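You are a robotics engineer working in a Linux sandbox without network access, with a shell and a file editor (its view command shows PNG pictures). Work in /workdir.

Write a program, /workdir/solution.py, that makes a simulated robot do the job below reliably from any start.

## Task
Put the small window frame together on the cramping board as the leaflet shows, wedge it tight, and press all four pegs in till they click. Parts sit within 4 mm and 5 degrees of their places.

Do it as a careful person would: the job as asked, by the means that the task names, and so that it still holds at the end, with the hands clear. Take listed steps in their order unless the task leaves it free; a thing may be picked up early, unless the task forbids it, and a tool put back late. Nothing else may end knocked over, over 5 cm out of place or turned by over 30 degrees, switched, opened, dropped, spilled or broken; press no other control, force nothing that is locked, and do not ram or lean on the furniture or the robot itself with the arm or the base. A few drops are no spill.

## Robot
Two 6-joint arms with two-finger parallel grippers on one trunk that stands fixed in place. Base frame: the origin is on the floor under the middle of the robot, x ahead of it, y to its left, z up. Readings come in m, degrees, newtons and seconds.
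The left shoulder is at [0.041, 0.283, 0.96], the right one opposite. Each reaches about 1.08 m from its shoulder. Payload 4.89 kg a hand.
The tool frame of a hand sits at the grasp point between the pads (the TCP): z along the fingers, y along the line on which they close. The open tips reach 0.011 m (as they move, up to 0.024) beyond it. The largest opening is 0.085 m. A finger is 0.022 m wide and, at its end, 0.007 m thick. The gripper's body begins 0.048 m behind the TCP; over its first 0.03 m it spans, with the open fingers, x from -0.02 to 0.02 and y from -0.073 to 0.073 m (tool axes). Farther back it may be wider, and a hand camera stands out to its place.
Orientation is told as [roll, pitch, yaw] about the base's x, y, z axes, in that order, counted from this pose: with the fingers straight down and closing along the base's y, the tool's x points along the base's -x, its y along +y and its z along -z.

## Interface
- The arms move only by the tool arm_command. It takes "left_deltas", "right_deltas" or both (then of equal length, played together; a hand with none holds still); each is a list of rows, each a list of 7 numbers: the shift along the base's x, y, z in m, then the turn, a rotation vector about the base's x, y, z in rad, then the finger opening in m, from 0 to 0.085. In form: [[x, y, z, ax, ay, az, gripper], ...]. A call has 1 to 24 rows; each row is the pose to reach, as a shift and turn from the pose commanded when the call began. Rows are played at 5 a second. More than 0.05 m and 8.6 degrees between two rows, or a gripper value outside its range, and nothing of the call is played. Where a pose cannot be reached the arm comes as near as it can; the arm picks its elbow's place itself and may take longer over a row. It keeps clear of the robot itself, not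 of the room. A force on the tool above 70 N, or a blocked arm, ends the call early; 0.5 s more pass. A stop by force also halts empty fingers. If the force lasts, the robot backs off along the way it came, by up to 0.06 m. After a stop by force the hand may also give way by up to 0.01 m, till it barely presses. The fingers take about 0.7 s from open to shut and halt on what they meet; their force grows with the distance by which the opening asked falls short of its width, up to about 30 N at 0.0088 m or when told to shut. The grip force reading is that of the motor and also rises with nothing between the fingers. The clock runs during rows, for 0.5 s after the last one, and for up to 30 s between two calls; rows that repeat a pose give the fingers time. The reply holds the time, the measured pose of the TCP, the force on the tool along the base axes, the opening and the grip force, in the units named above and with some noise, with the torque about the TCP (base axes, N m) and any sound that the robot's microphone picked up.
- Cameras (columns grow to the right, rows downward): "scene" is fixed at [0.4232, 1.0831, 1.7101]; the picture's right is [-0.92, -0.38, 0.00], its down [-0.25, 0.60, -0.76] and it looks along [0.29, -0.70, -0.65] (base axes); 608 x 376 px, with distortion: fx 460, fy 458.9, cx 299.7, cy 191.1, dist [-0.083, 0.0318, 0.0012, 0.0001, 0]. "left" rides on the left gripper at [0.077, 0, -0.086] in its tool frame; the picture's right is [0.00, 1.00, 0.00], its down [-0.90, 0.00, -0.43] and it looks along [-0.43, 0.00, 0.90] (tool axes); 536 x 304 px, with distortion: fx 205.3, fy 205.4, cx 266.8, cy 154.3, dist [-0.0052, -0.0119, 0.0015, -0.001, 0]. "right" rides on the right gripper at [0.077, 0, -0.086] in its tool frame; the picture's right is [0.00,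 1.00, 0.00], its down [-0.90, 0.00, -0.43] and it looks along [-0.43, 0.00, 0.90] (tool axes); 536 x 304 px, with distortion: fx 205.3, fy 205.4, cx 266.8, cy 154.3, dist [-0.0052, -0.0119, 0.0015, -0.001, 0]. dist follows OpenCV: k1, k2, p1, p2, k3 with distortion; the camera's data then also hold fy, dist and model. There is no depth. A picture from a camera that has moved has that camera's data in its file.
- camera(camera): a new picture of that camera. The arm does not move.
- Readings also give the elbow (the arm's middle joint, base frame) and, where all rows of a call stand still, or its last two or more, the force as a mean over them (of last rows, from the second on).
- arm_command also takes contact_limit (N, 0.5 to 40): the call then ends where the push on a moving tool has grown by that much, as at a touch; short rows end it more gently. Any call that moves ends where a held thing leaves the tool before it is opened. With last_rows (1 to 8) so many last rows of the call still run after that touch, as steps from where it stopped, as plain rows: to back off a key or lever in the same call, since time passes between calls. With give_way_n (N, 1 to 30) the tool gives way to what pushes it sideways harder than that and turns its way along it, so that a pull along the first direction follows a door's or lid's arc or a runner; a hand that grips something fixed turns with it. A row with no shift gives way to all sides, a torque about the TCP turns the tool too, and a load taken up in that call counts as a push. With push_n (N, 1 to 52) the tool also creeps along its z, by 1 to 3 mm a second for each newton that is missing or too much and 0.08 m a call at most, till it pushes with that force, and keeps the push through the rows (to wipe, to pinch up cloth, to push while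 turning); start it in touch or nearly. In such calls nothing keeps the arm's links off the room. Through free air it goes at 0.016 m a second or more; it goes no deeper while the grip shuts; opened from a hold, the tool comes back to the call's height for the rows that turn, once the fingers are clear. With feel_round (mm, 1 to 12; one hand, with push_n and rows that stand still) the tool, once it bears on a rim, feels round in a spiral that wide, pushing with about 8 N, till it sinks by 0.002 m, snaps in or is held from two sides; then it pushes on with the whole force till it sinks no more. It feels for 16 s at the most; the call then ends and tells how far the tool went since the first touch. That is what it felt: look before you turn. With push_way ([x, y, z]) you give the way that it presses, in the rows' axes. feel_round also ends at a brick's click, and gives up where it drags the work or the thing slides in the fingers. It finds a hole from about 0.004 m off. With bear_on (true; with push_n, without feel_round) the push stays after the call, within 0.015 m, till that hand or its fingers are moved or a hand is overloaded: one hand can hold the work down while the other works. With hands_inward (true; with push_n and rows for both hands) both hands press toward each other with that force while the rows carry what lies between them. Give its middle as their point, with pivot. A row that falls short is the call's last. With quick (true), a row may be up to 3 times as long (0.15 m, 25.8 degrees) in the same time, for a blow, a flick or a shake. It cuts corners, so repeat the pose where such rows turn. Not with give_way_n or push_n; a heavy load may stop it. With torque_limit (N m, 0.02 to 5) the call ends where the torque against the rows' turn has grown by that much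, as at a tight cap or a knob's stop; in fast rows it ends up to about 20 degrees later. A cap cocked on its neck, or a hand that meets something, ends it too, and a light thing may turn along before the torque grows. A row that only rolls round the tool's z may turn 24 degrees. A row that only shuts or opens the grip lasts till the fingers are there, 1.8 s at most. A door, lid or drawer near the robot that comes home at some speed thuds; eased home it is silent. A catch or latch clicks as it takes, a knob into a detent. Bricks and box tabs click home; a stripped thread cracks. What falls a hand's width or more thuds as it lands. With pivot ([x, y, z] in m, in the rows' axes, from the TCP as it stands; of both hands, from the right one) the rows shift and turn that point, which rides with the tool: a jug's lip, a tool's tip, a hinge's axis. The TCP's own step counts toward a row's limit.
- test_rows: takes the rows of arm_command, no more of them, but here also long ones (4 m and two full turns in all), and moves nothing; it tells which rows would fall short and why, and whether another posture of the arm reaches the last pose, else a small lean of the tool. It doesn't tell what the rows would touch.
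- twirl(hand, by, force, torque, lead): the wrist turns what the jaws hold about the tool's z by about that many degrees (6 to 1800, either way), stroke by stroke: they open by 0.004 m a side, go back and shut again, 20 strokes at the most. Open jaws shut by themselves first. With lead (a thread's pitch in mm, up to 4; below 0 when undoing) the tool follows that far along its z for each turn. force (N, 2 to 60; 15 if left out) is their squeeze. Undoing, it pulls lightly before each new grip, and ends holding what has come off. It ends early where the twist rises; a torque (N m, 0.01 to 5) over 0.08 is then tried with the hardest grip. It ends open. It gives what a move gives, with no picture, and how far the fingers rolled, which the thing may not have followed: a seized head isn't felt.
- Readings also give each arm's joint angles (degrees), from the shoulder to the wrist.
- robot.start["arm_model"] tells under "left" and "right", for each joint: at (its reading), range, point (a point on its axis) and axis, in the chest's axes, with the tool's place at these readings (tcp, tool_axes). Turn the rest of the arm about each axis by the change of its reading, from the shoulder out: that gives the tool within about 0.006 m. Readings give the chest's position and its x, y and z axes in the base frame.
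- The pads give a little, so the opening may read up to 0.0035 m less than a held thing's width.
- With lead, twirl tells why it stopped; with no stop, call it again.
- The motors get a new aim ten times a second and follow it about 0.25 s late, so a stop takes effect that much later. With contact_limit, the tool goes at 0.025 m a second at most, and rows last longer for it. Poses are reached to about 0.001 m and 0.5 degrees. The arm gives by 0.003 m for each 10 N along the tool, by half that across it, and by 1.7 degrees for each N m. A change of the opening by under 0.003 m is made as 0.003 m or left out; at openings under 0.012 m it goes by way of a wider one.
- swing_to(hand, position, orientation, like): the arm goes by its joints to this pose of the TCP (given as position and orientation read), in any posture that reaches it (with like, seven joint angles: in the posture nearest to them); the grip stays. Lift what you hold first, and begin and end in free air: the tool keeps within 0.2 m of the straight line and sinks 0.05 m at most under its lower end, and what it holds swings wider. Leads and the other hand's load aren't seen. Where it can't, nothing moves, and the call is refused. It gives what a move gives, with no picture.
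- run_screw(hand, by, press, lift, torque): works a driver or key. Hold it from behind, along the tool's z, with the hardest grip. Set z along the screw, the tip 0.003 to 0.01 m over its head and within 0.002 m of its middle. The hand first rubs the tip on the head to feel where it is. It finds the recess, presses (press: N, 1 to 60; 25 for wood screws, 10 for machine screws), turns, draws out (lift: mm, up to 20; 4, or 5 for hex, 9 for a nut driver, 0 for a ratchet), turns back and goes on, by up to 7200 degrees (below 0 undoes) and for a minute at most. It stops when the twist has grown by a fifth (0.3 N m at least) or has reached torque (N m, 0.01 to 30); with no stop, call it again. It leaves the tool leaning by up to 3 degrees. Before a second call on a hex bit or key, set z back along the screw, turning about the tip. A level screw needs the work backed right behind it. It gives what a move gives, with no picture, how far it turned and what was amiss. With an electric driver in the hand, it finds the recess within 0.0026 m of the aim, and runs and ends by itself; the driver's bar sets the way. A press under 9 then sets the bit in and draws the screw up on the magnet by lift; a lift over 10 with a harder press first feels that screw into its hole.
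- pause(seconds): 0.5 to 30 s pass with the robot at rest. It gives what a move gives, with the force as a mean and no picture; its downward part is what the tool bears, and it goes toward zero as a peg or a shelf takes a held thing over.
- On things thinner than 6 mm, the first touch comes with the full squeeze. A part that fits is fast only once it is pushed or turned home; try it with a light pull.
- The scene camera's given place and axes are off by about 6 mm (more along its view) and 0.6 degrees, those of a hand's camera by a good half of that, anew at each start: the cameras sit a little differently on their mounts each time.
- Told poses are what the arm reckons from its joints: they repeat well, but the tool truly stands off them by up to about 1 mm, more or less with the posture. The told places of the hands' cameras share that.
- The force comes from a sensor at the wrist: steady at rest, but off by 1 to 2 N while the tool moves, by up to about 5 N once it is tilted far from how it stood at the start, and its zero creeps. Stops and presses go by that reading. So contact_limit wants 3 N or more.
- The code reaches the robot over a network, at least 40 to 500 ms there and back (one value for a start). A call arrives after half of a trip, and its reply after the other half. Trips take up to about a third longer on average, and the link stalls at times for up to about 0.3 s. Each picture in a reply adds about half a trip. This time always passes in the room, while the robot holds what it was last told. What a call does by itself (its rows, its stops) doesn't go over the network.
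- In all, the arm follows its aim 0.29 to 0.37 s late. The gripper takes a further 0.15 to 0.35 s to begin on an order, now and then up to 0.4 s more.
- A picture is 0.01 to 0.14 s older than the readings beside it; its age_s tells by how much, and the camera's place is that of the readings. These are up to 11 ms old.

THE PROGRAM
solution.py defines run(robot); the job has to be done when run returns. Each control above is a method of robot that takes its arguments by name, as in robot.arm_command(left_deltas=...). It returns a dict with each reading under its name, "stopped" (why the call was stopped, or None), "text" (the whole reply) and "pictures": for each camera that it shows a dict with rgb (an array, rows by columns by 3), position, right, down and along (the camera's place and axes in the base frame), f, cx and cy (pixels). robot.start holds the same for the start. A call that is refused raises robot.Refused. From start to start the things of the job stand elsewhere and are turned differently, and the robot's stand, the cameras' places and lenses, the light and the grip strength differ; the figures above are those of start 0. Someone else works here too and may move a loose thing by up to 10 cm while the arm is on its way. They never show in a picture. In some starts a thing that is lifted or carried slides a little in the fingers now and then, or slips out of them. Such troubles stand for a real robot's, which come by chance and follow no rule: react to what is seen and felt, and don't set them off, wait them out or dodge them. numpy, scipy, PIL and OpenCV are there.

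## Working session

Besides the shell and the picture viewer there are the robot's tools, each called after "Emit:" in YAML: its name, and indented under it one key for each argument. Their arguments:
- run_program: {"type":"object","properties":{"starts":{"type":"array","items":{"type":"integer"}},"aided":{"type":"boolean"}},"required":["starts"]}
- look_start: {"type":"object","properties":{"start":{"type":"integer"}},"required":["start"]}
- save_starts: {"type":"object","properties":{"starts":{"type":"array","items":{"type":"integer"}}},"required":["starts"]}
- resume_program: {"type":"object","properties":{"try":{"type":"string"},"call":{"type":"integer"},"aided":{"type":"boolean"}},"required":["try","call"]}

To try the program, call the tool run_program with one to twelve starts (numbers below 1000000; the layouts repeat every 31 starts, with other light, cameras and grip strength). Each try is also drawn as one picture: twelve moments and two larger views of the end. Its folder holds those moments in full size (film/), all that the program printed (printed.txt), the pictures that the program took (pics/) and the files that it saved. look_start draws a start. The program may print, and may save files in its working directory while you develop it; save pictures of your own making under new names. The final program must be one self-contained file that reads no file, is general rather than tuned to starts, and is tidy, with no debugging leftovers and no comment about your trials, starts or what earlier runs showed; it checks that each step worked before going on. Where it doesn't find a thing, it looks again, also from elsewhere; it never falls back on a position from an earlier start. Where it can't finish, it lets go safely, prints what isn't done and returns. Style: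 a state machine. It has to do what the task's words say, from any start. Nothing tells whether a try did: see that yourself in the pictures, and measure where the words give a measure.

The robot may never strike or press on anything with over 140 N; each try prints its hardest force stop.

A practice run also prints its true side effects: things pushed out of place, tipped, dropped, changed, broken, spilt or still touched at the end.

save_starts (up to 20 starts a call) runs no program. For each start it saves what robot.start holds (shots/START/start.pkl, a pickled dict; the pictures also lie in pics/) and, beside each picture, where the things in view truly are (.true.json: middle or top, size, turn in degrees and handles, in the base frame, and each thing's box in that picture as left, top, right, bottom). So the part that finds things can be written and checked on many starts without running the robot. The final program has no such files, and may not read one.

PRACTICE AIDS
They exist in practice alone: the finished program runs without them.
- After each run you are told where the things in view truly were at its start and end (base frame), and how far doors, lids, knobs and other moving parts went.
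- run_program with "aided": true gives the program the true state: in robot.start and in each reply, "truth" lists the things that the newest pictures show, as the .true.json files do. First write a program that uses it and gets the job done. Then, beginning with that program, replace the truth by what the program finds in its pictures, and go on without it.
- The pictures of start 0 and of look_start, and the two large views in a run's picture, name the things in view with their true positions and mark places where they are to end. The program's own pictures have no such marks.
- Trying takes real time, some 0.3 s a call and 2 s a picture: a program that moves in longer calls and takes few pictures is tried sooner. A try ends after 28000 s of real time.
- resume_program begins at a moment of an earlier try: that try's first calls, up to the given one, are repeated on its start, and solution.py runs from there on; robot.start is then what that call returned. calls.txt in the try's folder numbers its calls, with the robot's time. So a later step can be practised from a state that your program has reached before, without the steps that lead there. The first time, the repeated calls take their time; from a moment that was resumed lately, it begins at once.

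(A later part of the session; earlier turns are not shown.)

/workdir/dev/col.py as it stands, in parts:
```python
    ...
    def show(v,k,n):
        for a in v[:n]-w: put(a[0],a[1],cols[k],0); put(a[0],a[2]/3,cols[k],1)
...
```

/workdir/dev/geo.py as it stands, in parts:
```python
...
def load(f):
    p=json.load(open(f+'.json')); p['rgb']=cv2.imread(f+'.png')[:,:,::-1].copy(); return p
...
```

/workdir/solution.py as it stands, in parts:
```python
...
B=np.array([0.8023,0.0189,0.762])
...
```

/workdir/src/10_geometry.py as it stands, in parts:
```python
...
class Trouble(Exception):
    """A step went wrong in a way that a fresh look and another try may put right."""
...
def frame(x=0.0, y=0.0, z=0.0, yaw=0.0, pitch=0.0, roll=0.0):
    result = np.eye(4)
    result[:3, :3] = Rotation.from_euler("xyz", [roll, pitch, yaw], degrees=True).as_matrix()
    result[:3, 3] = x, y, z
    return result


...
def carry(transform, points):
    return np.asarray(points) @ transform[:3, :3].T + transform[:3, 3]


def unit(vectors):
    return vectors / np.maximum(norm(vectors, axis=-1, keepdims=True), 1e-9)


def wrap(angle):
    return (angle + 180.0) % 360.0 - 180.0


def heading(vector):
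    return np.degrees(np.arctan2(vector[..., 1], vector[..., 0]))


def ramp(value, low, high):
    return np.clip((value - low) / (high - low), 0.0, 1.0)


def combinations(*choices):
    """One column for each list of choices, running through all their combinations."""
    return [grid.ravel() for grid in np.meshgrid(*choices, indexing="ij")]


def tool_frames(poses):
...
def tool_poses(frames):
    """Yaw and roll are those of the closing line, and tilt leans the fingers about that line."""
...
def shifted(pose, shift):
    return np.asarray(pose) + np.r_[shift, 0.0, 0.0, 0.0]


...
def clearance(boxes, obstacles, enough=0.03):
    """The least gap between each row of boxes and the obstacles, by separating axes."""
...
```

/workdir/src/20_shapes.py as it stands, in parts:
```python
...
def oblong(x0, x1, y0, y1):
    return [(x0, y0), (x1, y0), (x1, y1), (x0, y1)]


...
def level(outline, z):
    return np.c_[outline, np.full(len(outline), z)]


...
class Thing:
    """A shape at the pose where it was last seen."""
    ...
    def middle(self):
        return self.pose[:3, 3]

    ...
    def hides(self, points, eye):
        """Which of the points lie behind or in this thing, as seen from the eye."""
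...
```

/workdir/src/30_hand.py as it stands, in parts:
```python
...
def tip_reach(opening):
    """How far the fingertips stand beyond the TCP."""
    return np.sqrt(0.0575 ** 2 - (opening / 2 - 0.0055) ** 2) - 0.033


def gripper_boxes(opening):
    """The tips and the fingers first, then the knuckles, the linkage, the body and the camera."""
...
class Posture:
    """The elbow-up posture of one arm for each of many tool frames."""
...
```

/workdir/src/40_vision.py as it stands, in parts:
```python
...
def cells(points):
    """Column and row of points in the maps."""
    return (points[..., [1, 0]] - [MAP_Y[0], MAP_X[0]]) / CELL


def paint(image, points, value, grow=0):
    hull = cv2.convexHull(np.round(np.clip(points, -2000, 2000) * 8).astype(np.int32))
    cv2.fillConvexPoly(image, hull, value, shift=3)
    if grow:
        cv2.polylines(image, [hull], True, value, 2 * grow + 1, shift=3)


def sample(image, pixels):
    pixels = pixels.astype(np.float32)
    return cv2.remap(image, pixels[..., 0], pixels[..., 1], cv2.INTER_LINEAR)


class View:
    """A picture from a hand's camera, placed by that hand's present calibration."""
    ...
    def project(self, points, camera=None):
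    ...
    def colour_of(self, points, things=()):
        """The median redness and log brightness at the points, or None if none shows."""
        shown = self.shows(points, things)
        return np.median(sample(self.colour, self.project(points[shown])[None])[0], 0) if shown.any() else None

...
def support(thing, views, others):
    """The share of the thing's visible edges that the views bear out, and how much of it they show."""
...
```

```bash
cd /workdir/src && cat > 50_scene.py <<'E'
# ---------------------------------------------------------------- what lies on the bench

STANDING = frame(pitch=-90.0)
LEANING = frame(pitch=-59.0)

# How each shape can rest on a flat top, and the steps in which its turn is sought.
RESTS = {
    BOARD: [(frame(z=BOARD_Z - BENCH_Z), np.arange(-12, 13, 3))],
    LEAFLET: [(LEANING, np.arange(-24, 25, 2))],
    STILE: [(frame(z=0.015), np.arange(0, 180, 3))],
    RAIL: [(frame(z=0.015), np.arange(0, 180, 5))],
    BLOCK: [(frame(z=0.012), np.arange(0, 180, 5))],
    WEDGE: [(frame(z=0.012), np.arange(0, 360, 8))],
    DOG: [(frame(z=0.03) @ STANDING, [0]), (frame(z=0.012), np.arange(0, 360, 12))],
    PEG: [(frame(z=0.005), np.arange(0, 180, 10))],
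}
# The range of each shape's redness, counted from that of the grey board.
REDNESS = {BOARD: (-0.2, 0.2), LEAFLET: (-0.15, 0.15), STILE: (0.04, 0.7), RAIL: (0.04, 0.7), BLOCK: (-0.07, 0.13),
           WEDGE: (-0.12, 0.25), DOG: (-0.11, 0.14), PEG: (0.0, 0.4)}
CONTENTS = {LEAFLET: 1, STILE: 2, BLOCK: 1, RAIL: 2, WEDGE: 2, DOG: 2, PEG: 4}

# In the board's frame: the bench top, and the room taken by the post and by the work further left.
BENCH = box(-0.2, 0.55, -0.54, 1.3, -0.2, BENCH_Z - BOARD_Z)
SURROUNDINGS = np.array([box(-0.348, -0.317, -0.8, -0.572, -0.5, 0.25), box(-0.328, -0.2, -0.8, -0.626, -0.5, 1.2),
                         box(-0.105, -0.025, 0.67, 0.75, -0.03, 0.15), box(-0.02, 0.5, 0.74, 1.3, -0.03, 0.25)])


def shadow(view, points, height=BENCH_Z):
    """Where the lines of sight through the points meet that height."""
    return view.eye + (points - view.eye) * ((view.eye[2] - height) / np.maximum(view.eye[2] - points[..., 2:], 0.01))


class Scene:
    """The board and the things round it, as far as they have been seen."""

    def __init__(self):
        self.board = None
        self.things = []

    def all(self, shape):
        return [thing for thing in self.things if thing.shape is shape]

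    def others(self, *these):
        return [thing for thing in [self.board, *self.things] if thing and thing not in these]

    def on_board(self, x=0.0, y=0.0, z=0.0, yaw=0.0):
        return self.board.pose @ frame(x, y, z, yaw)

    def floor(self, point):
        """The height of the top under that point."""
        x, y, _ = carry(inv(self.board.pose), point)
        return BOARD_Z if abs(x) < 0.15 and abs(y) < 0.18 else BENCH_Z

    def obstacles(self, *except_these):
        fixed = [self.board.pose @ np.vstack([SURROUNDINGS, [BENCH]])] if self.board else [np.zeros((0, 4, 4))]
        return np.vstack(fixed + [thing.boxes for thing in self.others(*except_these)])

    def unexplained(self, view):
        """A map of what stands out from the bench or the board, and of how well the view shows it."""
        ground = np.stack([*np.meshgrid(MAP_X, MAP_Y, indexing="ij"), np.full((len(MAP_X), len(MAP_Y)), BENCH_Z)], -1)
        pixels = view.project(ground)
        red, light = cv2.split(sample(view.colour, pixels))
        seen = sample(view.free, pixels)
        light -= cv2.medianBlur(np.uint8(light * 40), 41) / np.float32(40)
        if self.board:
            red -= view.hand.grey
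            bench, board = np.zeros_like(seen), np.zeros_like(seen)
            paint(bench, cells(carry(self.board.pose @ BENCH, CUBE)), 1)
            seen &= bench
            for corners in BOARD.corners:
                paint(seen, cells(shadow(view, carry(self.board.pose, corners))), 0, 1)
            paint(board, cells(shadow(view, carry(self.board.pose, level(oblong(-0.145, 0.11, -0.175, 0.145), 0.0)))), 1)
            seen |= board & sample(view.free, pixels)
            for piece in self.board.pose @ SURROUNDINGS[2:]:
                paint(seen, cells(shadow(view, carry(piece, CUBE))), 0)
            for thing in self.things:
                paint(seen, cells(shadow(view, thing.corners)), 0, 1)
        else:
            board = np.zeros_like(seen)
            red -= np.percentile(red[seen > 0], 20) + 0.17
        odd = np.where(board, np.maximum(ramp(red, 0.03, 0.09), ramp(abs(light), 0.12, 0.3)),
                       np.maximum(ramp(red, -0.12, -0.04), ramp(light, 0.25, 0.45)))
        return np.float32(odd), np.float32(seen / ((ground - view.eye) ** 2).sum(-1) ** 1.5)

    def proposals(self, shape, views, maps):
        """Poses at which the shape would cover something unexplained, the likeliest first."""
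        floors = [BENCH_Z] if shape in (BOARD, LEAFLET) else [BENCH_Z, BOARD_Z]
        found = []
        for (rest, yaws), floor in itertools.product(RESTS[shape], floors):
            solids = [carry(rest, corners) for corners in shape.corners]
            if shape is LEAFLET:
                solids = [level(oblong(0.0, 0.03, -0.215, 0.215), 0.0)]
            top = solids[0][:, 2].max()
            total, weight = 0.03, 0.1
            for view, (odd, sharpness) in zip(views, maps):
                slices = []
                for height in (floor + 0.25 * top, floor + 0.9 * top):
                    scale = (view.eye[2] - height) / (view.eye[2] - BENCH_Z)
                    warp = np.c_[np.eye(2) * scale, cells(view.eye) * (1 - scale)]
                    slices.append(cv2.warpAffine(cv2.merge([odd, sharpness]), warp, odd.shape[::-1]))
                both = np.minimum(*slices)
                total, weight = total + both[..., 0] * both[..., 1], weight + both[..., 1]
            region = np.uint8(weight > 0.2)
            if floor == BOARD_Z:
                board = np.zeros_like(region)
                paint(board, cells(self.board.corners), 1, 15)
                region &= board
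            column, row, columns, rows = cv2.boundingRect(region)
            if not columns:
                continue
            fused = (total / weight)[row:row + rows, column:column + columns]
            scores = np.array([cv2.filter2D(fused, -1, self.template(shape, solids, yaw), borderType=cv2.BORDER_REPLICATE)
                               for yaw in yaws])
            best = scores.max(0)
            for i, j in np.argwhere((best > 0.35) & (best == cv2.dilate(best, np.ones((9, 9))))):
                pose = frame(MAP_X[row + i], MAP_Y[column + j], floor, yaws[scores[:, i, j].argmax()]) @ rest
                if shape is BOARD or self.floor(pose[:3, 3]) == floor:
                    found.append((best[i, j], pose))
        return [pose for _, pose in sorted(found, key=lambda each: -each[0])]

    @staticmethod
    def template(shape, solids, yaw):
        """A filter that adds up the shape's footprint and takes off a band round it."""
        fine = 3
        half = int(max(norm(solid[:, :2], axis=1).max() for solid in solids) / CELL) + 5
        size = 2 * half + 1
        inner, outer = np.zeros((2, size * fine, size * fine), np.uint8)
        for solid in solids:
            outline = (carry(frame(yaw=yaw), solid)[:, [1, 0]] / CELL + half) * fine + 1
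            paint(inner, outline, 1)
            paint(outer, outline, 1, 3 * fine)
        if shape is LEAFLET:
            behind = carry(frame(yaw=yaw), level(oblong(0.0, 0.1, -0.215, 0.215), 0.0))
            paint(outer, (behind[:, [1, 0]] / CELL + half) * fine + 1, 0)
        inner, band = (cv2.resize(np.float32(mask), (size, size), interpolation=cv2.INTER_AREA)
                       for mask in (inner, outer > inner))
        return inner / inner.sum() - 0.7 * band / band.sum()

    def likeness(self, thing, views):
        """How well the views bear the thing out, from 0 to 1, and how much of it they show."""
        others = self.others(thing)
        share, shown = support(thing, views, others)
        low, high = REDNESS[thing.shape]
        inside = carry(thing.pose, thing.shape.inside)
        colours = [(view.colour_of(inside, others), view.hand.grey) for view in views]
        redness = [colour[0] - grey for colour, grey in colours if colour is not None]
        return share * (not redness or low < np.median(redness) < high), shown

    def hunt(self, shape, views, count):
        """Up to that many things of the shape which the views show and which are not yet known."""
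        maps = [self.unexplained(view) for view in views]
        tried = []
        for pose in self.proposals(shape, views, maps)[:3 + 2 * count]:
            for turn in (0, 180) if shape in (STILE, BLOCK, WEDGE, PEG) else (0,):
                thing = Thing(shape, pose @ frame(yaw=turn))
                fit(thing, views, self.others())
                share, shown = self.likeness(thing, views)
                if share > 0.55 and shown > 0.4:
                    tried.append((share, thing))
        found = []
        for share, thing in sorted(tried, key=lambda each: -each[0]):
            if len(found) < count and not any(self.overlap(thing, other) for other in self.others() + found):
                thing.share = share
                found.append(thing)
        return found

    @staticmethod
    def overlap(thing, other):
        return other.hides(carry(thing.pose, thing.shape.inside), thing.middle + 1e-6).mean() > 0.1 and \
            clearance(thing.boxes, other.boxes) < 1e-6


E
cd /workdir && cat > dev/build.py <<'E'
#!/usr/bin/env python
# build.py [extra files...] -> /workdir/solution.py ; also dev/sol.py (importable, no extras)
import glob,sys
s=''.join(open(f).read() for f in sorted(glob.glob('/workdir/src/*.py'))).rstrip()+'\n'
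open('/workdir/dev/sol.py','w').write(s)
if '--lib' not in sys.argv:
    open('/workdir/solution.py','w').write(s+''.join('\n\n'+open(f).read() for f in sys.argv[1:]))
E
cat > dev/t_board.py <<'E'
import sys,pickle,time,json
from sol import *
class H:
    def __init__(s): s.mount=np.eye(4); s.calibrated=False; s.grey=0.02
def toolof(d,h):
    T=np.eye(4); T[:3,:3]=Rotation.from_euler('xyz',d[h+'_orientation'],degrees=True).as_matrix()@FINGERS_DOWN; T[:3,3]=d[h+'_position']; return T
for s in range(32):
    d=pickle.load(open(f'../shots/{s}/start.pkl','rb'))
    out=[]
    for h in ('left','right'):
        t=time.time(); v=View(H(),d['pictures'][h],toolof(d,h),d[h+'_width']); sc=Scene()
        f=sc.hunt(BOARD,[v],1)
        out.append((h,[(np.round(b.middle[:2],3).tolist(),round(float(heading(b.pose[:3,0])),1),round(float(b.share),2)) for b in f],round(time.time()-t,2)))
    print(s,out)
E
python dev/build.py --lib && cd dev && python t_board.py
```

```text
0 [('left', [([0.789, 0.014], 0.3, 0.62)], 0.16), ('right', [([0.801, 0.017], -0.4, 0.93)], 0.14)]
1 [('left', [([0.804, 0.069], 0.0, 0.85)], 0.13), ('right', [], 0.12)]
2 [('left', [], 0.15), ('right', [([0.806, -0.076], 0.7, 1.0)], 0.14)]
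3 [('left', [([0.803, -0.026], 0.2, 0.9)], 0.14), ('right', [([0.806, -0.032], -0.0, 0.98)], 0.14)]
4 [('left', [], 0.13), ('right', [], 0.15)]
5 [('left', [([0.8, -0.077], -0.6, 0.67)], 0.17), ('right', [([0.801, -0.083], -0.3, 0.95)], 0.15)]
6 [('left', [([0.793, -0.03], -0.0, 0.59)], 0.14), ('right', [([0.804, -0.048], -0.4, 0.66)], 0.12)]
7 [('left', [([0.802, -0.126], 0.3, 0.8)], 0.13), ('right', [([0.796, -0.136], 0.3, 0.96)], 0.14)]
8 [('left', [([0.799, 0.016], 0.2, 0.97)], 0.14), ('right', [([0.805, 0.021], -0.2, 1.0)], 0.14)]
9 [('left', [([0.797, 0.066], -0.2, 0.88)], 0.14), ('right', [], 0.14)]
10 [('left', [([0.804, -0.036], 0.5, 0.96)], 0.16), ('right', [([0.808, -0.03], -0.7, 0.93)], 0.14)]
11 [('left', [], 0.11), ('right', [([0.802, 0.067], 0.7, 1.0)], 0.14)]
12 [('left', [([0.798, -0.081], 0.1, 0.98)], 0.1), ('right', [([0.804, -0.081], -0.1, 1.0)], 0.12)]
13 [('left', [([0.842, -0.128], -0.3, 0.76)], 0.14), ('right', [([0.854, -0.132], -0.1, 0.93)], 0.14)]
14 [('left', [], 0.11), ('right', [([0.802, 0.068], -0.5, 0.96)], 0.15)]
15 [('left', [([0.8, 0.014], -0.4, 1.0)], 0.13), ('right', [], 0.13)]
16 [('left', [([0.797, -0.035], -0.2, 0.9)], 0.15), ('right', [([0.8, -0.027], -0.1, 0.95)], 0.14)]
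17 [('left', [([0.853, 0.016], 0.1, 0.95)], 0.15), ('right', [], 0.06)]
18 [('left', [([0.802, -0.033], -0.4, 0.93)], 0.14), ('right', [([0.801, -0.029], -0.2, 0.88)], 0.14)]
19 [('left', [([0.795, -0.087], -0.7, 0.59)], 0.17), ('right', [([0.8, -0.086], 0.5, 0.75)], 0.15)]
20 [('left', [([0.802, -0.076], -0.8, 0.69)], 0.15), ('right', [([0.799, -0.083], 0.0, 0.93)], 0.12)]
21 [('left', [([0.805, -0.034], -0.3, 0.9)], 0.16), ('right', [([0.801, -0.03], 0.0, 0.99)], 0.15)]
22 [('left', [([0.791, -0.033], 2.9, 0.59)], 0.15), ('right', [([0.797, -0.029], 0.1, 0.98)], 0.14)]
23 [('left', [([0.802, -0.031], -0.1, 0.88)], 0.14), ('right', [([0.804, -0.033], -0.3, 0.92)], 0.13)]
24 [('left', [], 0.13), ('right', [([0.801, -0.13], -0.3, 0.96)], 0.13)]
25 [('left', [([0.848, -0.03], -0.1, 0.98)], 0.14), ('right', [([0.851, -0.035], 0.2, 0.98)], 0.15)]
26 [('left', [], 0.14), ('right', [([0.802, -0.131], -0.1, 0.97)], 0.13)]
27 [('left', [([0.807, 0.075], 0.2, 0.89)], 0.16), ('right', [], 0.07)]
28 [('left', [([0.791, -0.132], 2.2, 0.56)], 0.14), ('right', [([0.8, -0.133], -0.4, 0.87)], 0.14)]
29 [('left', [], 0.13), ('right', [([0.806, 0.067], -0.1, 0.99)], 0.13)]
30 [('left', [([0.8, -0.133], -0.3, 0.94)], 0.16), ('right', [([0.8, -0.126], 0.4, 0.84)], 0.14)]
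31 [('left', [([0.802, 0.017], -0.3, 0.9)], 0.13), ('right', [([0.805, 0.017], -0.3, 0.99)], 0.14)]
```

```bash
cd /workdir/src
cat > 60_arm.py <<'E'
# ---------------------------------------------------------------- one arm

def path_through(corners, step=0.002, turn=0.5):
    legs = [np.array(corners[:1], float)]
    for start, end in zip(corners, corners[1:]):
        count = int(max(norm(end[:3] - start[:3]) / step, abs(end[3:] - start[3:]).sum() / turn)) + 1
        legs.append(np.linspace(start, end, count + 1)[1:])
    return np.vstack(legs)


class Arm:
    """Commands one arm by absolute poses, and keeps its readings and its camera's calibration."""

    def __init__(self, robot, name):
        self.robot, self.name, self.side = robot, name, 1 if name == "left" else -1
        self.mount, self.calibrated, self.grey = np.eye(4), False, 0.0
        self.held, self.grasp, self.clicks = None, None, 0
        self.read(robot.start)
        self.aim, self.opening = self.pose, min(self.width, OPEN)
        self.home = np.array([0.52, 0.45 if self.side > 0 else -0.27, 1.02, 0.0, 0.0, 0.0])

    def read(self, reply):
        roll, pitch, yaw = reply[self.name + "_orientation"]
        self.tool = frame(*reply[self.name + "_position"], yaw, pitch, roll)
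        self.tool[:3, :3] = self.tool[:3, :3] @ FINGERS_DOWN
        self.pose = self.unwound(tool_poses(self.tool))
        self.force = np.array(reply[self.name + "_ft_force"], float)
        self.width = reply[self.name + "_width"]
        heard = [line for line in reply["text"].splitlines() if line.startswith("heard")]
        self.clicks += any("snap" in line or "click" in line for line in heard)
        if self.held:
            self.held.pose = self.tool @ self.grasp

    def unwound(self, pose):
        """The pose with its yaw counted the way in which the wrist can turn to it."""
        middle = heading(Posture(self.side, tool_frames([pose])).ahead[0])
        return np.r_[pose[:3], middle + wrap(pose[3] - middle), pose[4:]]

    def boxes(self):
        return np.vstack([self.tool @ gripper_boxes(self.opening), Posture(self.side, self.tool[None]).boxes()[0]])

    def command(self, rows, **options):
        reply = self.robot.arm_command(**{self.name + "_deltas": [[*map(float, row), self.opening] for row in rows]},
                                       **options)
        self.read(reply)
        fell_short = "out of reach" in reply["text"]
        if reply["stopped"] or fell_short:
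            self.aim = self.pose
        if self.held and ("left the tool" in (reply["stopped"] or "") or self.width < self.opening + 0.003):
            raise Trouble(f"the {self.held.shape.name} slipped from the fingers")
        if fell_short:
            raise Trouble("a pose was out of reach")
        return reply["stopped"]

    def follow(self, corners, step=0.04, rest=1, touch=None):
        """Goes through the poses in rows of that step. With touch, tells whether that force stopped it."""
        path = path_through([self.aim, *map(self.unwound, corners)], min(0.002, step / 4))
        frames, at = tool_frames(path), 0
        while True:
            turns = Rotation.from_matrix(frames[:, :3, :3] @ frames[at, :3, :3].T).as_rotvec()
            deltas, rows = np.c_[path[:, :3] - path[at, :3], turns], []
            while at < len(path) - 1 and len(rows) < 24 - rest and norm(turns[at]) < 2.6:
                gone = np.cumsum(norm(np.diff(deltas[at:].reshape(-1, 2, 3), axis=0), axis=2) / [step, 0.14], 0).max(1)
                at += max(1, np.searchsorted(gone, 1.001))
                rows.append(deltas[at])
            arrived = at == len(path) - 1
            stopped = self.command(rows + rows[-1:] * (rest * arrived), **({"contact_limit": touch} if touch else {}))
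            if stopped and not touch:
                raise Trouble("the arm met something")
            if stopped:
                return True
            self.aim = path[at]
            if arrived:
                return False

    def move(self, pose, **options):
        return self.follow([pose], **options)

    def shift(self, shift, **options):
        return self.move(shifted(self.aim, shift), **options)

    def move_exactly(self, pose):
        """Moves in free air, and makes up for what the arm falls short."""
        for _ in range(3):
            self.move(pose, step=0.02, rest=2)
            error = self.pose - self.aim
            if norm(error[:3]) < 0.0007 and abs(error[3:]).max() < 0.5:
                return
            self.aim = self.pose

    def set_fingers(self, opening):
        self.opening = float(np.clip(opening, 0.0, OPEN))
        self.command(np.zeros((3, 6)))

    def look(self):
        reply = self.robot.camera(camera=self.name)
        self.read(reply)
        return View(self, reply["pictures"][self.name], self.tool, float(np.clip(self.width, 0.0, OPEN)))


E
cat > 70_plan.py <<'E'
# ---------------------------------------------------------------- planning

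# Where along its length each part may be taken, the best place first.
HOLDS = {STILE: (0.0, 0.02, -0.02, 0.04, -0.04, 0.06, -0.06), RAIL: (0.0, 0.015, -0.015, 0.03, -0.03),
         WEDGE: (0.012, 0.024, 0.0, 0.036, -0.012), DOG: (0.017, 0.01, 0.022), PEG: (0.014, 0.018)}
TILTS = np.arange(-45.0, 46.0, 5.0)
PAD_POINT = 0.008                               # the middle of a grip lies this far back from the fingertips


class Plan:
    """A way for one arm to take a thing at one tool pose and to leave it at another."""

    def __init__(self, cost, arm, start, end, width, opening):
        self.cost, self.arm, self.start, self.end, self.width, self.opening = cost, arm, start, end, width, opening


def cheapest(plans):
    return min(filter(None, plans), key=lambda plan: plan.cost, default=None)


def grips(thing, floor):
    """Tool poses that take the thing, the width between the pads at each, and how poor a hold it is."""
    shape, axis, rounded = thing.shape, thing.pose[:3, 0], thing.shape in (DOG, PEG)
    upright = abs(axis[2]) > 0.8
    yaws = np.arange(-180.0, 180.0, 15.0) if upright else heading(axis) + np.array([0.0, 180.0])
    rank, yaw, tilt, extra = combinations(range(len(HOLDS[shape])), yaws, TILTS,
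                                          [0.0] if rounded else [0.0, 0.005, 0.01, 0.014, 0.017])
    along = np.take(HOLDS[shape], rank)
    _, across, height = 2 * np.diag(shape.boxes[0])[:3]
    width = np.full(len(along), across)
    if not rounded and abs(thing.pose[2, 1]) > 0.7:
        width, height = np.full(len(along), height), across
    elif shape is WEDGE:
        width = 0.02 + 0.16 * (along + PAD)
    if shape is DOG and not upright:
        first = rank == 0
        along, yaw = np.r_[along, 0.0 * along[first]], np.r_[yaw, yaw[first] + 90.0]
        width, rank = np.r_[width, np.full(first.sum(), 0.06)], np.r_[rank, rank[first] + 3]
        tilt, extra = np.r_[tilt, tilt[first]], np.r_[extra, extra[first]]
    line = thing.middle + along[:, None] * axis
    to_tip = PAD_POINT * np.cos(np.radians(tilt))
    to_corner = to_tip + PAD * abs(np.sin(np.radians(tilt)))
    rise = np.maximum(0.0, floor + (0.002 if rounded else 0.005) + to_corner - line[:, 2]) + extra
    poses = np.c_[line + rise[:, None] * UP, yaw, tilt, np.zeros(len(yaw))]
    poses[:, :3] -= tool_frames(poses)[:, :3, 2] * (tip_reach(width) - PAD_POINT)[:, None]
    bite = height / 2 - rise + to_tip
    cost = 0.3 * rank + (0.0 if rounded else 3.0 * ramp(bite, 0.018, 0.005) ** 2)
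    keep = rounded | (bite > 0.0055)
    return poses[keep], width[keep], cost[keep]


class Planner:
    """Chooses grips, pushes, routes and viewpoints that are in reach and touch nothing else."""

    def __init__(self, scene, arms):
        self.scene, self.arms = scene, arms

    @staticmethod
    def strain(arm, poses):
        """How awkward each pose is for the arm; infinite where it, or the air above it, is out of reach."""
        posture, above = (Posture(arm.side, tool_frames(poses + [0, 0, rise, 0, 0, 0])) for rise in (0.0, 0.05))
        cost = (1.5 * ramp(above.stretch, 0.785, 0.811) + (poses[:, 4] / 35.0) ** 2 + 0.4 * ramp(poses[:, 4], 0.0, -30.0)
                + 0.5 * (posture.twist / 168.0) ** 2)
        return np.where(posture.in_reach & above.in_reach, cost, np.inf)

    @staticmethod
    def room(arm, poses, opening, obstacles, load=None):
        """The gap between the obstacles and the arm, with its load, at each pose."""
        frames = tool_frames(poses)
        pieces = gripper_boxes(opening) if load is None else np.vstack([gripper_boxes(opening), load])
        return clearance(np.concatenate([frames[:, None] @ pieces, Posture(arm.side, frames).boxes()], 1), obstacles)

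    def crowding(self, arm, poses, openings, thing, poses_of_thing):
        """How close the hand comes to other things, and its body to the thing itself; infinite if it touches."""
        gap, obstacles = np.zeros(len(poses)), self.scene.obstacles(thing)
        relative = inv(poses_of_thing) @ tool_frames(poses)
        for opening in np.unique(openings):
            same = openings == opening
            gap[same] = np.minimum(self.room(arm, poses[same], opening, obstacles),
                                   clearance(relative[same][:, None] @ gripper_boxes(opening)[4:], thing.shape.boxes))
        return np.where(gap > 0.0012, 3.0 * ramp(gap, 0.006, 0.001) ** 2, np.inf)

    def takes(self, arm, thing):
        """The grips that this arm can make on the thing where it lies: poses, widths, openings and costs."""
        poses, widths, costs = grips(thing, self.scene.floor(thing.middle))
        costs = costs + self.strain(arm, poses)
        index, slack = combinations(np.flatnonzero(np.isfinite(costs)), [0.008, 0.004, 0.002])
        poses, widths, openings = poses[index], widths[index], widths[index] + 2 * slack
        costs = costs[index] + 2.0 * ramp(slack, 0.008, 0.002) ** 2 + self.crowding(arm, poses, openings, thing, thing.pose)
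        order = [i for i in np.argsort(costs) if np.isfinite(costs[i])]
        order = np.array(order, int)[np.sort(np.unique(index[order], return_index=True)[1])]
        return poses[order], widths[order], openings[order], costs[order]

    def transfer(self, thing, goals, takes=None):
        """The best plan that takes the thing to one of the goal poses, or None."""
        best = None
        for arm in self.arms:
            starts, widths, openings, costs = takes[arm] if takes else self.takes(arm, thing)
            grip, goal = combinations(np.arange(len(starts)), np.arange(len(goals)))
            ends = tool_poses(np.array(goals)[goal] @ inv(thing.pose) @ tool_frames(starts)[grip])
            total = np.where((abs(ends[:, 4]) < 51.0) & (abs(ends[:, 5]) < 3.0), costs[grip] + self.strain(arm, ends), np.inf)
            order = np.argsort(total)[:min(np.isfinite(total).sum(), 3000)]
            for batch in np.split(order, range(100, len(order), 300)) if len(order) else ():
                if best and total[batch[0]] >= best.cost:
                    break
                full = total[batch] + self.crowding(arm, ends[batch], widths[grip[batch]] + 0.006, thing,
                                                    np.array(goals)[goal[batch]])
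                i, cost = batch[full.argmin()], full.min()
                if np.isfinite(cost):
                    best = cheapest([best, Plan(cost, arm, starts[grip[i]], ends[i], widths[grip[i]], openings[grip[i]])])
        return best

    def route(self, arm, goal):
        """The corners of the lowest clear way to the goal."""
        start, goal = arm.aim, arm.unwound(goal)
        obstacles = np.vstack([self.scene.obstacles(arm.held)] + [each.boxes() for each in self.arms if each is not arm])
        load = arm.grasp @ arm.held.shape.boxes if arm.held else None
        margin = 0.018 if arm.held else 0.012
        opening = max(arm.opening, min(arm.width, OPEN))
        for height in min(start[2], goal[2]) + np.array([0, 1, 2, 3, 4, 5, 6, 8, 10, 13, 16, 20]) * 0.01:
            first, last = (np.r_[pose[:2], max(pose[2], height), pose[3:]] for pose in (start, goal))
            middle = (first + last) / 2
            inward = np.r_[middle[:2] + 0.12 * unit(np.array([0.55, 0.1 * arm.side]) - middle[:2]), middle[2]]
            aside = np.r_[first[0], first[1] + 0.2, first[2:]]
            for via in ([], [np.r_[first[:3], last[3:]]], [np.r_[last[:3], first[3:]]],
                        [np.r_[inward, first[3:]], np.r_[inward, last[3:]]], [aside]):
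                poses = path_through([first, *via, last], 0.015, 6.0)
                if Posture(arm.side, tool_frames(poses)).in_reach.all():
                    gap = self.room(arm, poses, opening, obstacles, load)
                    if gap.min() > margin or height > 0.95 and gap.min() > min(gap[0], gap[-1]) - 0.002:
                        return [first, *via, last, goal]
        raise Trouble("there is no clear way for the arm")

    def viewpoint(self, spot, distance, arms, yaw=None):
        """The arm and the pose from which its camera best sees the spot at about that distance."""
        yaws, tilts, farther = combinations(np.arange(-90.0, 91.0, 15.0), np.arange(-10.0, 41.0, 5.0), [0.0, 0.03, 0.06, 0.12])
        poses = np.c_[np.zeros((len(yaws), 3)), yaws, tilts, np.zeros(len(yaws))]
        sight = LENS + (distance + farther)[:, None] * unit(np.array([-0.25, 0.0, 1.0]))
        poses[:, :3] = spot - (tool_frames(poses)[:, :3, :3] @ sight[:, :, None])[..., 0]
        plans = []
        for arm in arms:
            cost = self.strain(arm, poses) + 20.0 * farther + (0.0 if yaw is None else ((yaws - yaw) / 20.0) ** 2)
            cost[self.room(arm, poses, OPEN, self.scene.obstacles()) < 0.025] = np.inf
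            if np.isfinite(cost.min()):
                plans.append(Plan(cost.min() + (arm.aim is arm.home), arm, poses[cost.argmin()], None, None, OPEN))
        return cheapest(plans)


E
cd /workdir && cat > dev/layouts.py <<'E'
import json,pickle
from sol import *
BY=[.02,.07,-.08,-.03,.02,-.08,-.03,-.13,.02,.07,-.03,.07,-.08,-.13,.07,.02,-.03,.02,-.03,-.08,-.08,-.03,-.03,-.03,-.13,-.03,-.13,.07,-.13,.07,-.13]
def board(s): return frame(0.8528 if s%31 in(13,17,25) else 0.8028,BY[s%31],BOARD_Z)
SH={'frame stile':STILE,'frame rail':RAIL,'cramp wedge':WEDGE,'round dog':DOG,'frame peg':PEG,'peg block':BLOCK}
def thing(t):
    sh=SH[t['name']]
    if sh in(DOG,PEG): return Thing(sh,frame(*t['centre'],yaw=t['yaw'])@(STANDING if t['tilt']<45 else np.eye(4)))
    return Thing(sh,frame(*t['centre'],yaw=t['yaw']))
def truth(s):
    out=[]
    for c in('scene','left','right'):
        for t in json.load(open(f'/workdir/shots/{s}/pics/000_{c}.true.json'))['things']:
            if t['name'] in SH and not any(o['name']==t['name'] and o['centre']==t['centre'] for o in out): out.append(t)
    return out
def scene(s):
    sc=Scene(); sc.board=Thing(BOARD,board(s)); sc.things=[thing(t) for t in truth(s)]
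    if not sc.all(BLOCK) and len(sc.all(PEG))==4:
        p=sc.all(PEG); m=np.mean([q.middle for q in p],0); y=[t['yaw'] for t in truth(s) if t['name']=='frame peg'][0]-90
        sc.things.append(Thing(BLOCK,frame(m[0],m[1],0.752,yaw=y)@frame(0,0.024)))
    sc.things.append(Thing(LEAFLET,sc.on_board(0.26,0,-0.022)@LEANING))
    return sc
class Rob:
    def __init__(s,n): s.start=pickle.load(open(f'/workdir/shots/{n}/start.pkl','rb'))
E
cat > dev/t_plan.py <<'E'
from layouts import *
import time,sys
np.set_printoptions(precision=3,suppress=True,linewidth=200)
for s in map(int,sys.argv[1:]) if sys.argv[1:] else range(31):
    sc=scene(s); r=Rob(s); arms=[Arm(r,'left'),Arm(r,'right')]; P=Planner(sc,arms); B=sc.on_board
    spin=lambda g:[g@frame(yaw=a)@STANDING for a in range(-180,180,15)]
    steps=[('far',STILE,[B(0.055,-0.015,0.015,90)],B(0.105,0,0.015,90)),
      ('railL',RAIL,[B(-0.025,0.095,0.015,a) for a in(0,180)],B(0.03,0.095,0.015)),('railR',RAIL,[B(-0.025,-0.095,0.015,a) for a in(0,180)],B(0.03,-0.095,0.015)),
      ('near',STILE,[B(-0.1,0,0.015,-90)],B(-0.045,0,0.015,-90)),
      ('dogL',DOG,spin(B(-0.0975,0.085,0.01)),B(-0.0975,0.085,0.01)@STANDING),('dogR',DOG,spin(B(-0.0975,-0.085,0.01)),B(-0.0975,-0.085,0.01)@STANDING),
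      ('wL',WEDGE,[B(-0.0975,0.085-0.068,0.012,-110)],B(-0.075,0.085,0.012,-94.6)),('wR',WEDGE,[B(-0.0975,-0.085-0.068,0.012,-110)],B(-0.075,-0.085,0.012,-94.6))]
    steps+=[('peg%d'%i,PEG,spin(B(x,y,0.035)),B(x,y,0.029)@STANDING) for i,(x,y) in enumerate([(0.1,0.095),(0.1,-0.095),(-0.04,0.095),(-0.04,-0.095)])]
    done=[]; out=[]; t=time.time()
    for name,sh,goals,place in steps:
        c=[(P.transfer(th,goals),th) for th in sc.all(sh) if th not in done]
        if not c: out.append(name+':none'); continue
        c.sort(key=lambda e:e[0].cost if e[0] else 99); p,th=c[0]
        if p: out.append('%s:%s%.1f/%d'%(name,p.arm.name[0],p.cost,p.start[4]))
        else: out.append('%s:FAIL%s%s(%s)'%(name,(th.middle-sc.board.middle)[:2],int(heading(th.pose[:3,0])),[len(P.takes(a,th)[0]) for a in arms]))
        th.pose=place; done.append(th)
    print(s,' '.join(out),'%.1fs'%(time.time()-t),flush=True)
E
python dev/build.py --lib && cd dev && python t_plan.py
```

```text
0 far:l0.3/10 railL:r0.1/5 railR:r0.6/0 near:l0.2/0 dogL:r0.0/5 dogR:r0.7/20 wL:l0.2/0 wR:l0.2/0 peg0:r1.5/30 peg1:r0.2/10 peg2:r0.0/5 peg3:r0.0/0 4.9s
1 far:l0.1/0 railL:r0.5/15 railR:r1.2/0 near:l0.1/0 dogL:r0.0/0 dogR:r0.0/0 wL:l0.2/0 wR:l0.3/0 peg0:l2.0/35 peg1:r0.4/15 peg2:r0.2/10 peg3:r0.0/0 6.2s
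2 far:l1.4/25 railL:r0.0/0 railR:r0.0/0 near:l0.2/0 dogL:r0.4/15 dogR:FAIL[ 0.089 -0.208]-92([0, 0]) wL:l0.2/0 wR:l0.9/20 peg0:r0.4/15 peg1:r0.0/0 peg2:r0.0/0 peg3:r0.0/0 4.3s
3 far:l0.7/15 railL:r0.0/0 railR:r0.1/0 near:l0.1/0 dogL:r0.0/0 dogR:r0.0/0 wL:l0.2/0 wR:l0.2/5 peg0:r0.8/20 peg1:r0.0/5 peg2:r0.2/10 peg3:r0.4/15 4.2s
4 far:l0.6/-5 railL:r0.1/5 railR:r0.1/0 near:l0.1/0 dogL:r0.8/20 dogR:r1.4/25 wL:l0.2/0 wR:FAIL[0.288 0.339]125([4, 0]) peg0:r1.5/30 peg1:r0.2/10 peg2:r0.0/5 peg3:r0.0/0 4.8s
5 far:r1.3/15 railL:r0.0/0 railR:r1.8/0 near:l0.2/0 dogL:r0.0/0 dogR:r0.4/15 wL:l0.2/0 wR:l1.1/20 peg0:r0.4/15 peg1:r0.0/5 peg2:r0.0/5 peg3:r0.0/5 4.1s
6 far:l0.7/15 railL:r0.0/0 railR:r0.1/0 near:l0.1/0 dogL:r0.0/5 dogR:r2.0/35 wL:l0.2/0 wR:l1.7/10 peg0:r0.8/20 peg1:r0.0/5 peg2:r0.0/0 peg3:r0.0/0 4.6s
7 far:l2.6/30 railL:r0.1/0 railR:r0.6/0 near:l1.1/10 dogL:r0.2/5 dogR:FAIL[ 0.331 -0.247]86([0, 0]) wL:l0.3/0 wR:l3.2/25 peg0:r0.2/10 peg1:r0.0/0 peg2:r0.0/0 peg3:r0.0/0 4.5s
8 far:l0.3/10 railL:r0.1/5 railR:r0.1/0 near:l0.2/0 dogL:r0.5/15 dogR:r1.0/25 wL:l0.2/0 wR:l0.3/0 peg0:r1.5/30 peg1:r0.2/10 peg2:r0.0/5 peg3:r0.0/0 5.0s
9 far:l0.1/0 railL:r0.4/15 railR:r0.8/0 near:l3.3/0 dogL:r0.2/10 dogR:r0.4/15 wL:l0.2/0 wR:l0.4/10 peg0:l2.0/35 peg1:r0.4/15 peg2:r0.2/10 peg3:r0.0/0 4.8s
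10 far:l1.2/-15 railL:r0.0/0 railR:r0.0/0 near:l0.1/0 dogL:r0.0/0 dogR:r2.6/40 wL:l0.2/0 wR:l0.4/10 peg0:r0.8/20 peg1:r0.0/5 peg2:r0.0/0 peg3:r0.0/0 4.5s
11 far:l0.1/0 railL:l0.0/5 railR:r0.0/0 near:l0.1/0 dogL:r0.0/5 dogR:r1.0/25 wL:l0.2/0 wR:l0.2/0 peg0:l2.1/35 peg1:r0.4/15 peg2:r0.2/10 peg3:r0.0/0 4.6s
12 far:l1.4/25 railL:r0.0/0 railR:r0.1/0 near:l0.2/0 dogL:r0.2/10 dogR:r0.4/15 wL:l0.3/0 wR:r0.6/15 peg0:r0.4/15 peg1:r0.0/0 peg2:r0.0/0 peg3:r0.0/0 5.0s
13 far:l8.9/40 railL:r0.0/0 railR:r0.0/0 near:l0.3/0 dogL:r0.0/0 dogR:r1.7/30 wL:l0.3/0 wR:FAIL[0.186 0.393]-68([0, 0]) peg0:r0.8/20 peg1:r0.2/10 peg2:r0.0/0 peg3:r0.0/0 4.1s
14 far:l0.1/0 railL:r0.5/10 railR:r0.6/0 near:l0.2/0 dogL:r0.2/5 dogR:r3.3/40 wL:l0.2/0 wR:l0.3/0 peg0:l2.0/35 peg1:r0.4/15 peg2:r0.2/10 peg3:r0.0/0 4.7s
15 far:l0.3/10 railL:r1.3/10 railR:r1.8/0 near:l0.2/0 dogL:r0.0/0 dogR:r1.0/25 wL:l0.3/0 wR:r1.0/0 peg0:r1.5/30 peg1:r0.2/10 peg2:r0.0/5 peg3:r0.0/0 4.9s
16 far:l0.7/15 railL:r0.0/0 railR:r2.7/0 near:l0.2/0 dogL:r0.2/10 dogR:FAIL[ 0.177 -0.258]-81([0, 3]) wL:l0.3/0 wR:l1.2/20 peg0:r0.8/20 peg1:r0.0/5 peg2:r0.0/0 peg3:r0.0/0 4.0s
17 far:l1.8/25 railL:r0.4/15 railR:r0.0/0 near:l0.1/0 dogL:r0.0/5 dogR:r1.0/25 wL:l0.2/0 wR:l1.1/10 peg0:r2.8/40 peg1:r0.7/20 peg2:r0.2/10 peg3:r0.0/5 3.5s
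18 far:l1.7/-5 railL:r0.0/0 railR:r0.0/0 near:l1.0/0 dogL:r0.4/15 dogR:FAIL[ 0.065 -0.223]7([0, 60]) wL:l0.2/0 wR:l0.2/5 peg0:r0.8/20 peg1:r0.0/5 peg2:r0.0/0 peg3:r0.0/0 4.4s
19 far:l1.4/25 railL:r0.8/5 railR:r0.9/0 near:l1.1/0 dogL:r0.0/0 dogR:r0.0/0 wL:l0.3/0 wR:l1.1/20 peg0:r0.4/15 peg1:r0.0/0 peg2:r0.0/0 peg3:r0.0/0 5.2s
20 far:r0.8/15 railL:r0.1/0 railR:r0.6/0 near:l0.2/0 dogL:r0.0/0 dogR:r1.0/25 wL:l0.2/0 wR:l1.1/20 peg0:r0.4/15 peg1:r0.0/0 peg2:r0.0/0 peg3:r0.0/0 4.6s
21 far:l0.7/15 railL:r0.0/0 railR:r1.1/5 near:l0.2/0 dogL:r0.0/0 dogR:r0.0/0 wL:l0.2/0 wR:l0.2/5 peg0:r0.8/20 peg1:r0.0/5 peg2:r0.0/0 peg3:r0.1/5 5.1s
22 far:l0.7/15 railL:r0.0/0 railR:r0.0/0 near:l0.9/0 dogL:r0.0/0 dogR:r0.4/15 wL:l0.2/0 wR:l0.3/5 peg0:r0.8/20 peg1:r0.0/5 peg2:r0.0/0 peg3:r0.0/0 5.0s
23 far:l0.7/15 railL:r0.0/0 railR:r0.1/0 near:l0.2/5 dogL:r0.0/0 dogR:r0.7/20 wL:l0.2/0 wR:l0.3/5 peg0:r0.8/20 peg1:r0.0/5 peg2:r0.0/0 peg3:r0.0/0 5.2s
24 far:r0.5/10 railL:r0.1/0 railR:r2.7/0 near:l0.3/0 dogL:r0.0/0 dogR:r0.4/10 wL:l0.2/0 wR:FAIL[0.007 0.193]8([0, 0]) peg0:r0.2/10 peg1:r0.0/0 peg2:r0.0/0 peg3:r0.0/0 5.3s
25 far:l2.7/30 railL:r0.2/10 railR:r0.0/0 near:l1.3/0 dogL:r0.0/0 dogR:r0.0/0 wL:l0.2/0 wR:l1.6/20 peg0:r2.0/30 peg1:r0.4/15 peg2:r0.0/5 peg3:r0.0/0 4.6s
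26 far:r0.2/5 railL:r0.0/0 railR:r0.0/0 near:l0.3/0 dogL:r0.0/0 dogR:r1.3/25 wL:l0.2/0 wR:r0.3/0 peg0:r0.2/10 peg1:r0.0/0 peg2:r0.0/0 peg3:r0.0/0 4.9s
27 far:l0.2/0 railL:l0.0/0 railR:r0.1/0 near:l0.2/5 dogL:r0.0/0 dogR:r0.4/15 wL:l0.2/0 wR:l0.3/0 peg0:l1.5/30 peg1:r0.4/15 peg2:r0.2/10 peg3:r0.0/0 5.4s
28 far:r0.9/15 railL:r0.0/0 railR:r0.4/15 near:l0.3/0 dogL:r0.0/0 dogR:r1.0/25 wL:l0.2/0 wR:l2.8/25 peg0:r0.2/10 peg1:r0.0/0 peg2:r0.0/0 peg3:r0.0/0 4.8s
29 far:l0.1/0 railL:l0.0/0 railR:r0.3/5 near:l0.1/0 dogL:r0.0/0 dogR:l1.4/20 wL:l0.2/0 wR:l1.1/20 peg0:r2.1/35 peg1:r0.4/15 peg2:r0.2/10 peg3:r0.0/5 4.3s
30 far:r0.2/5 railL:r0.0/0 railR:r0.1/0 near:l0.3/0 dogL:r0.4/15 dogR:r1.5/15 wL:l0.2/0 wR:r1.1/20 peg0:r0.2/10 peg1:r0.0/0 peg2:r0.0/0 peg3:r0.0/0 4.8s
```

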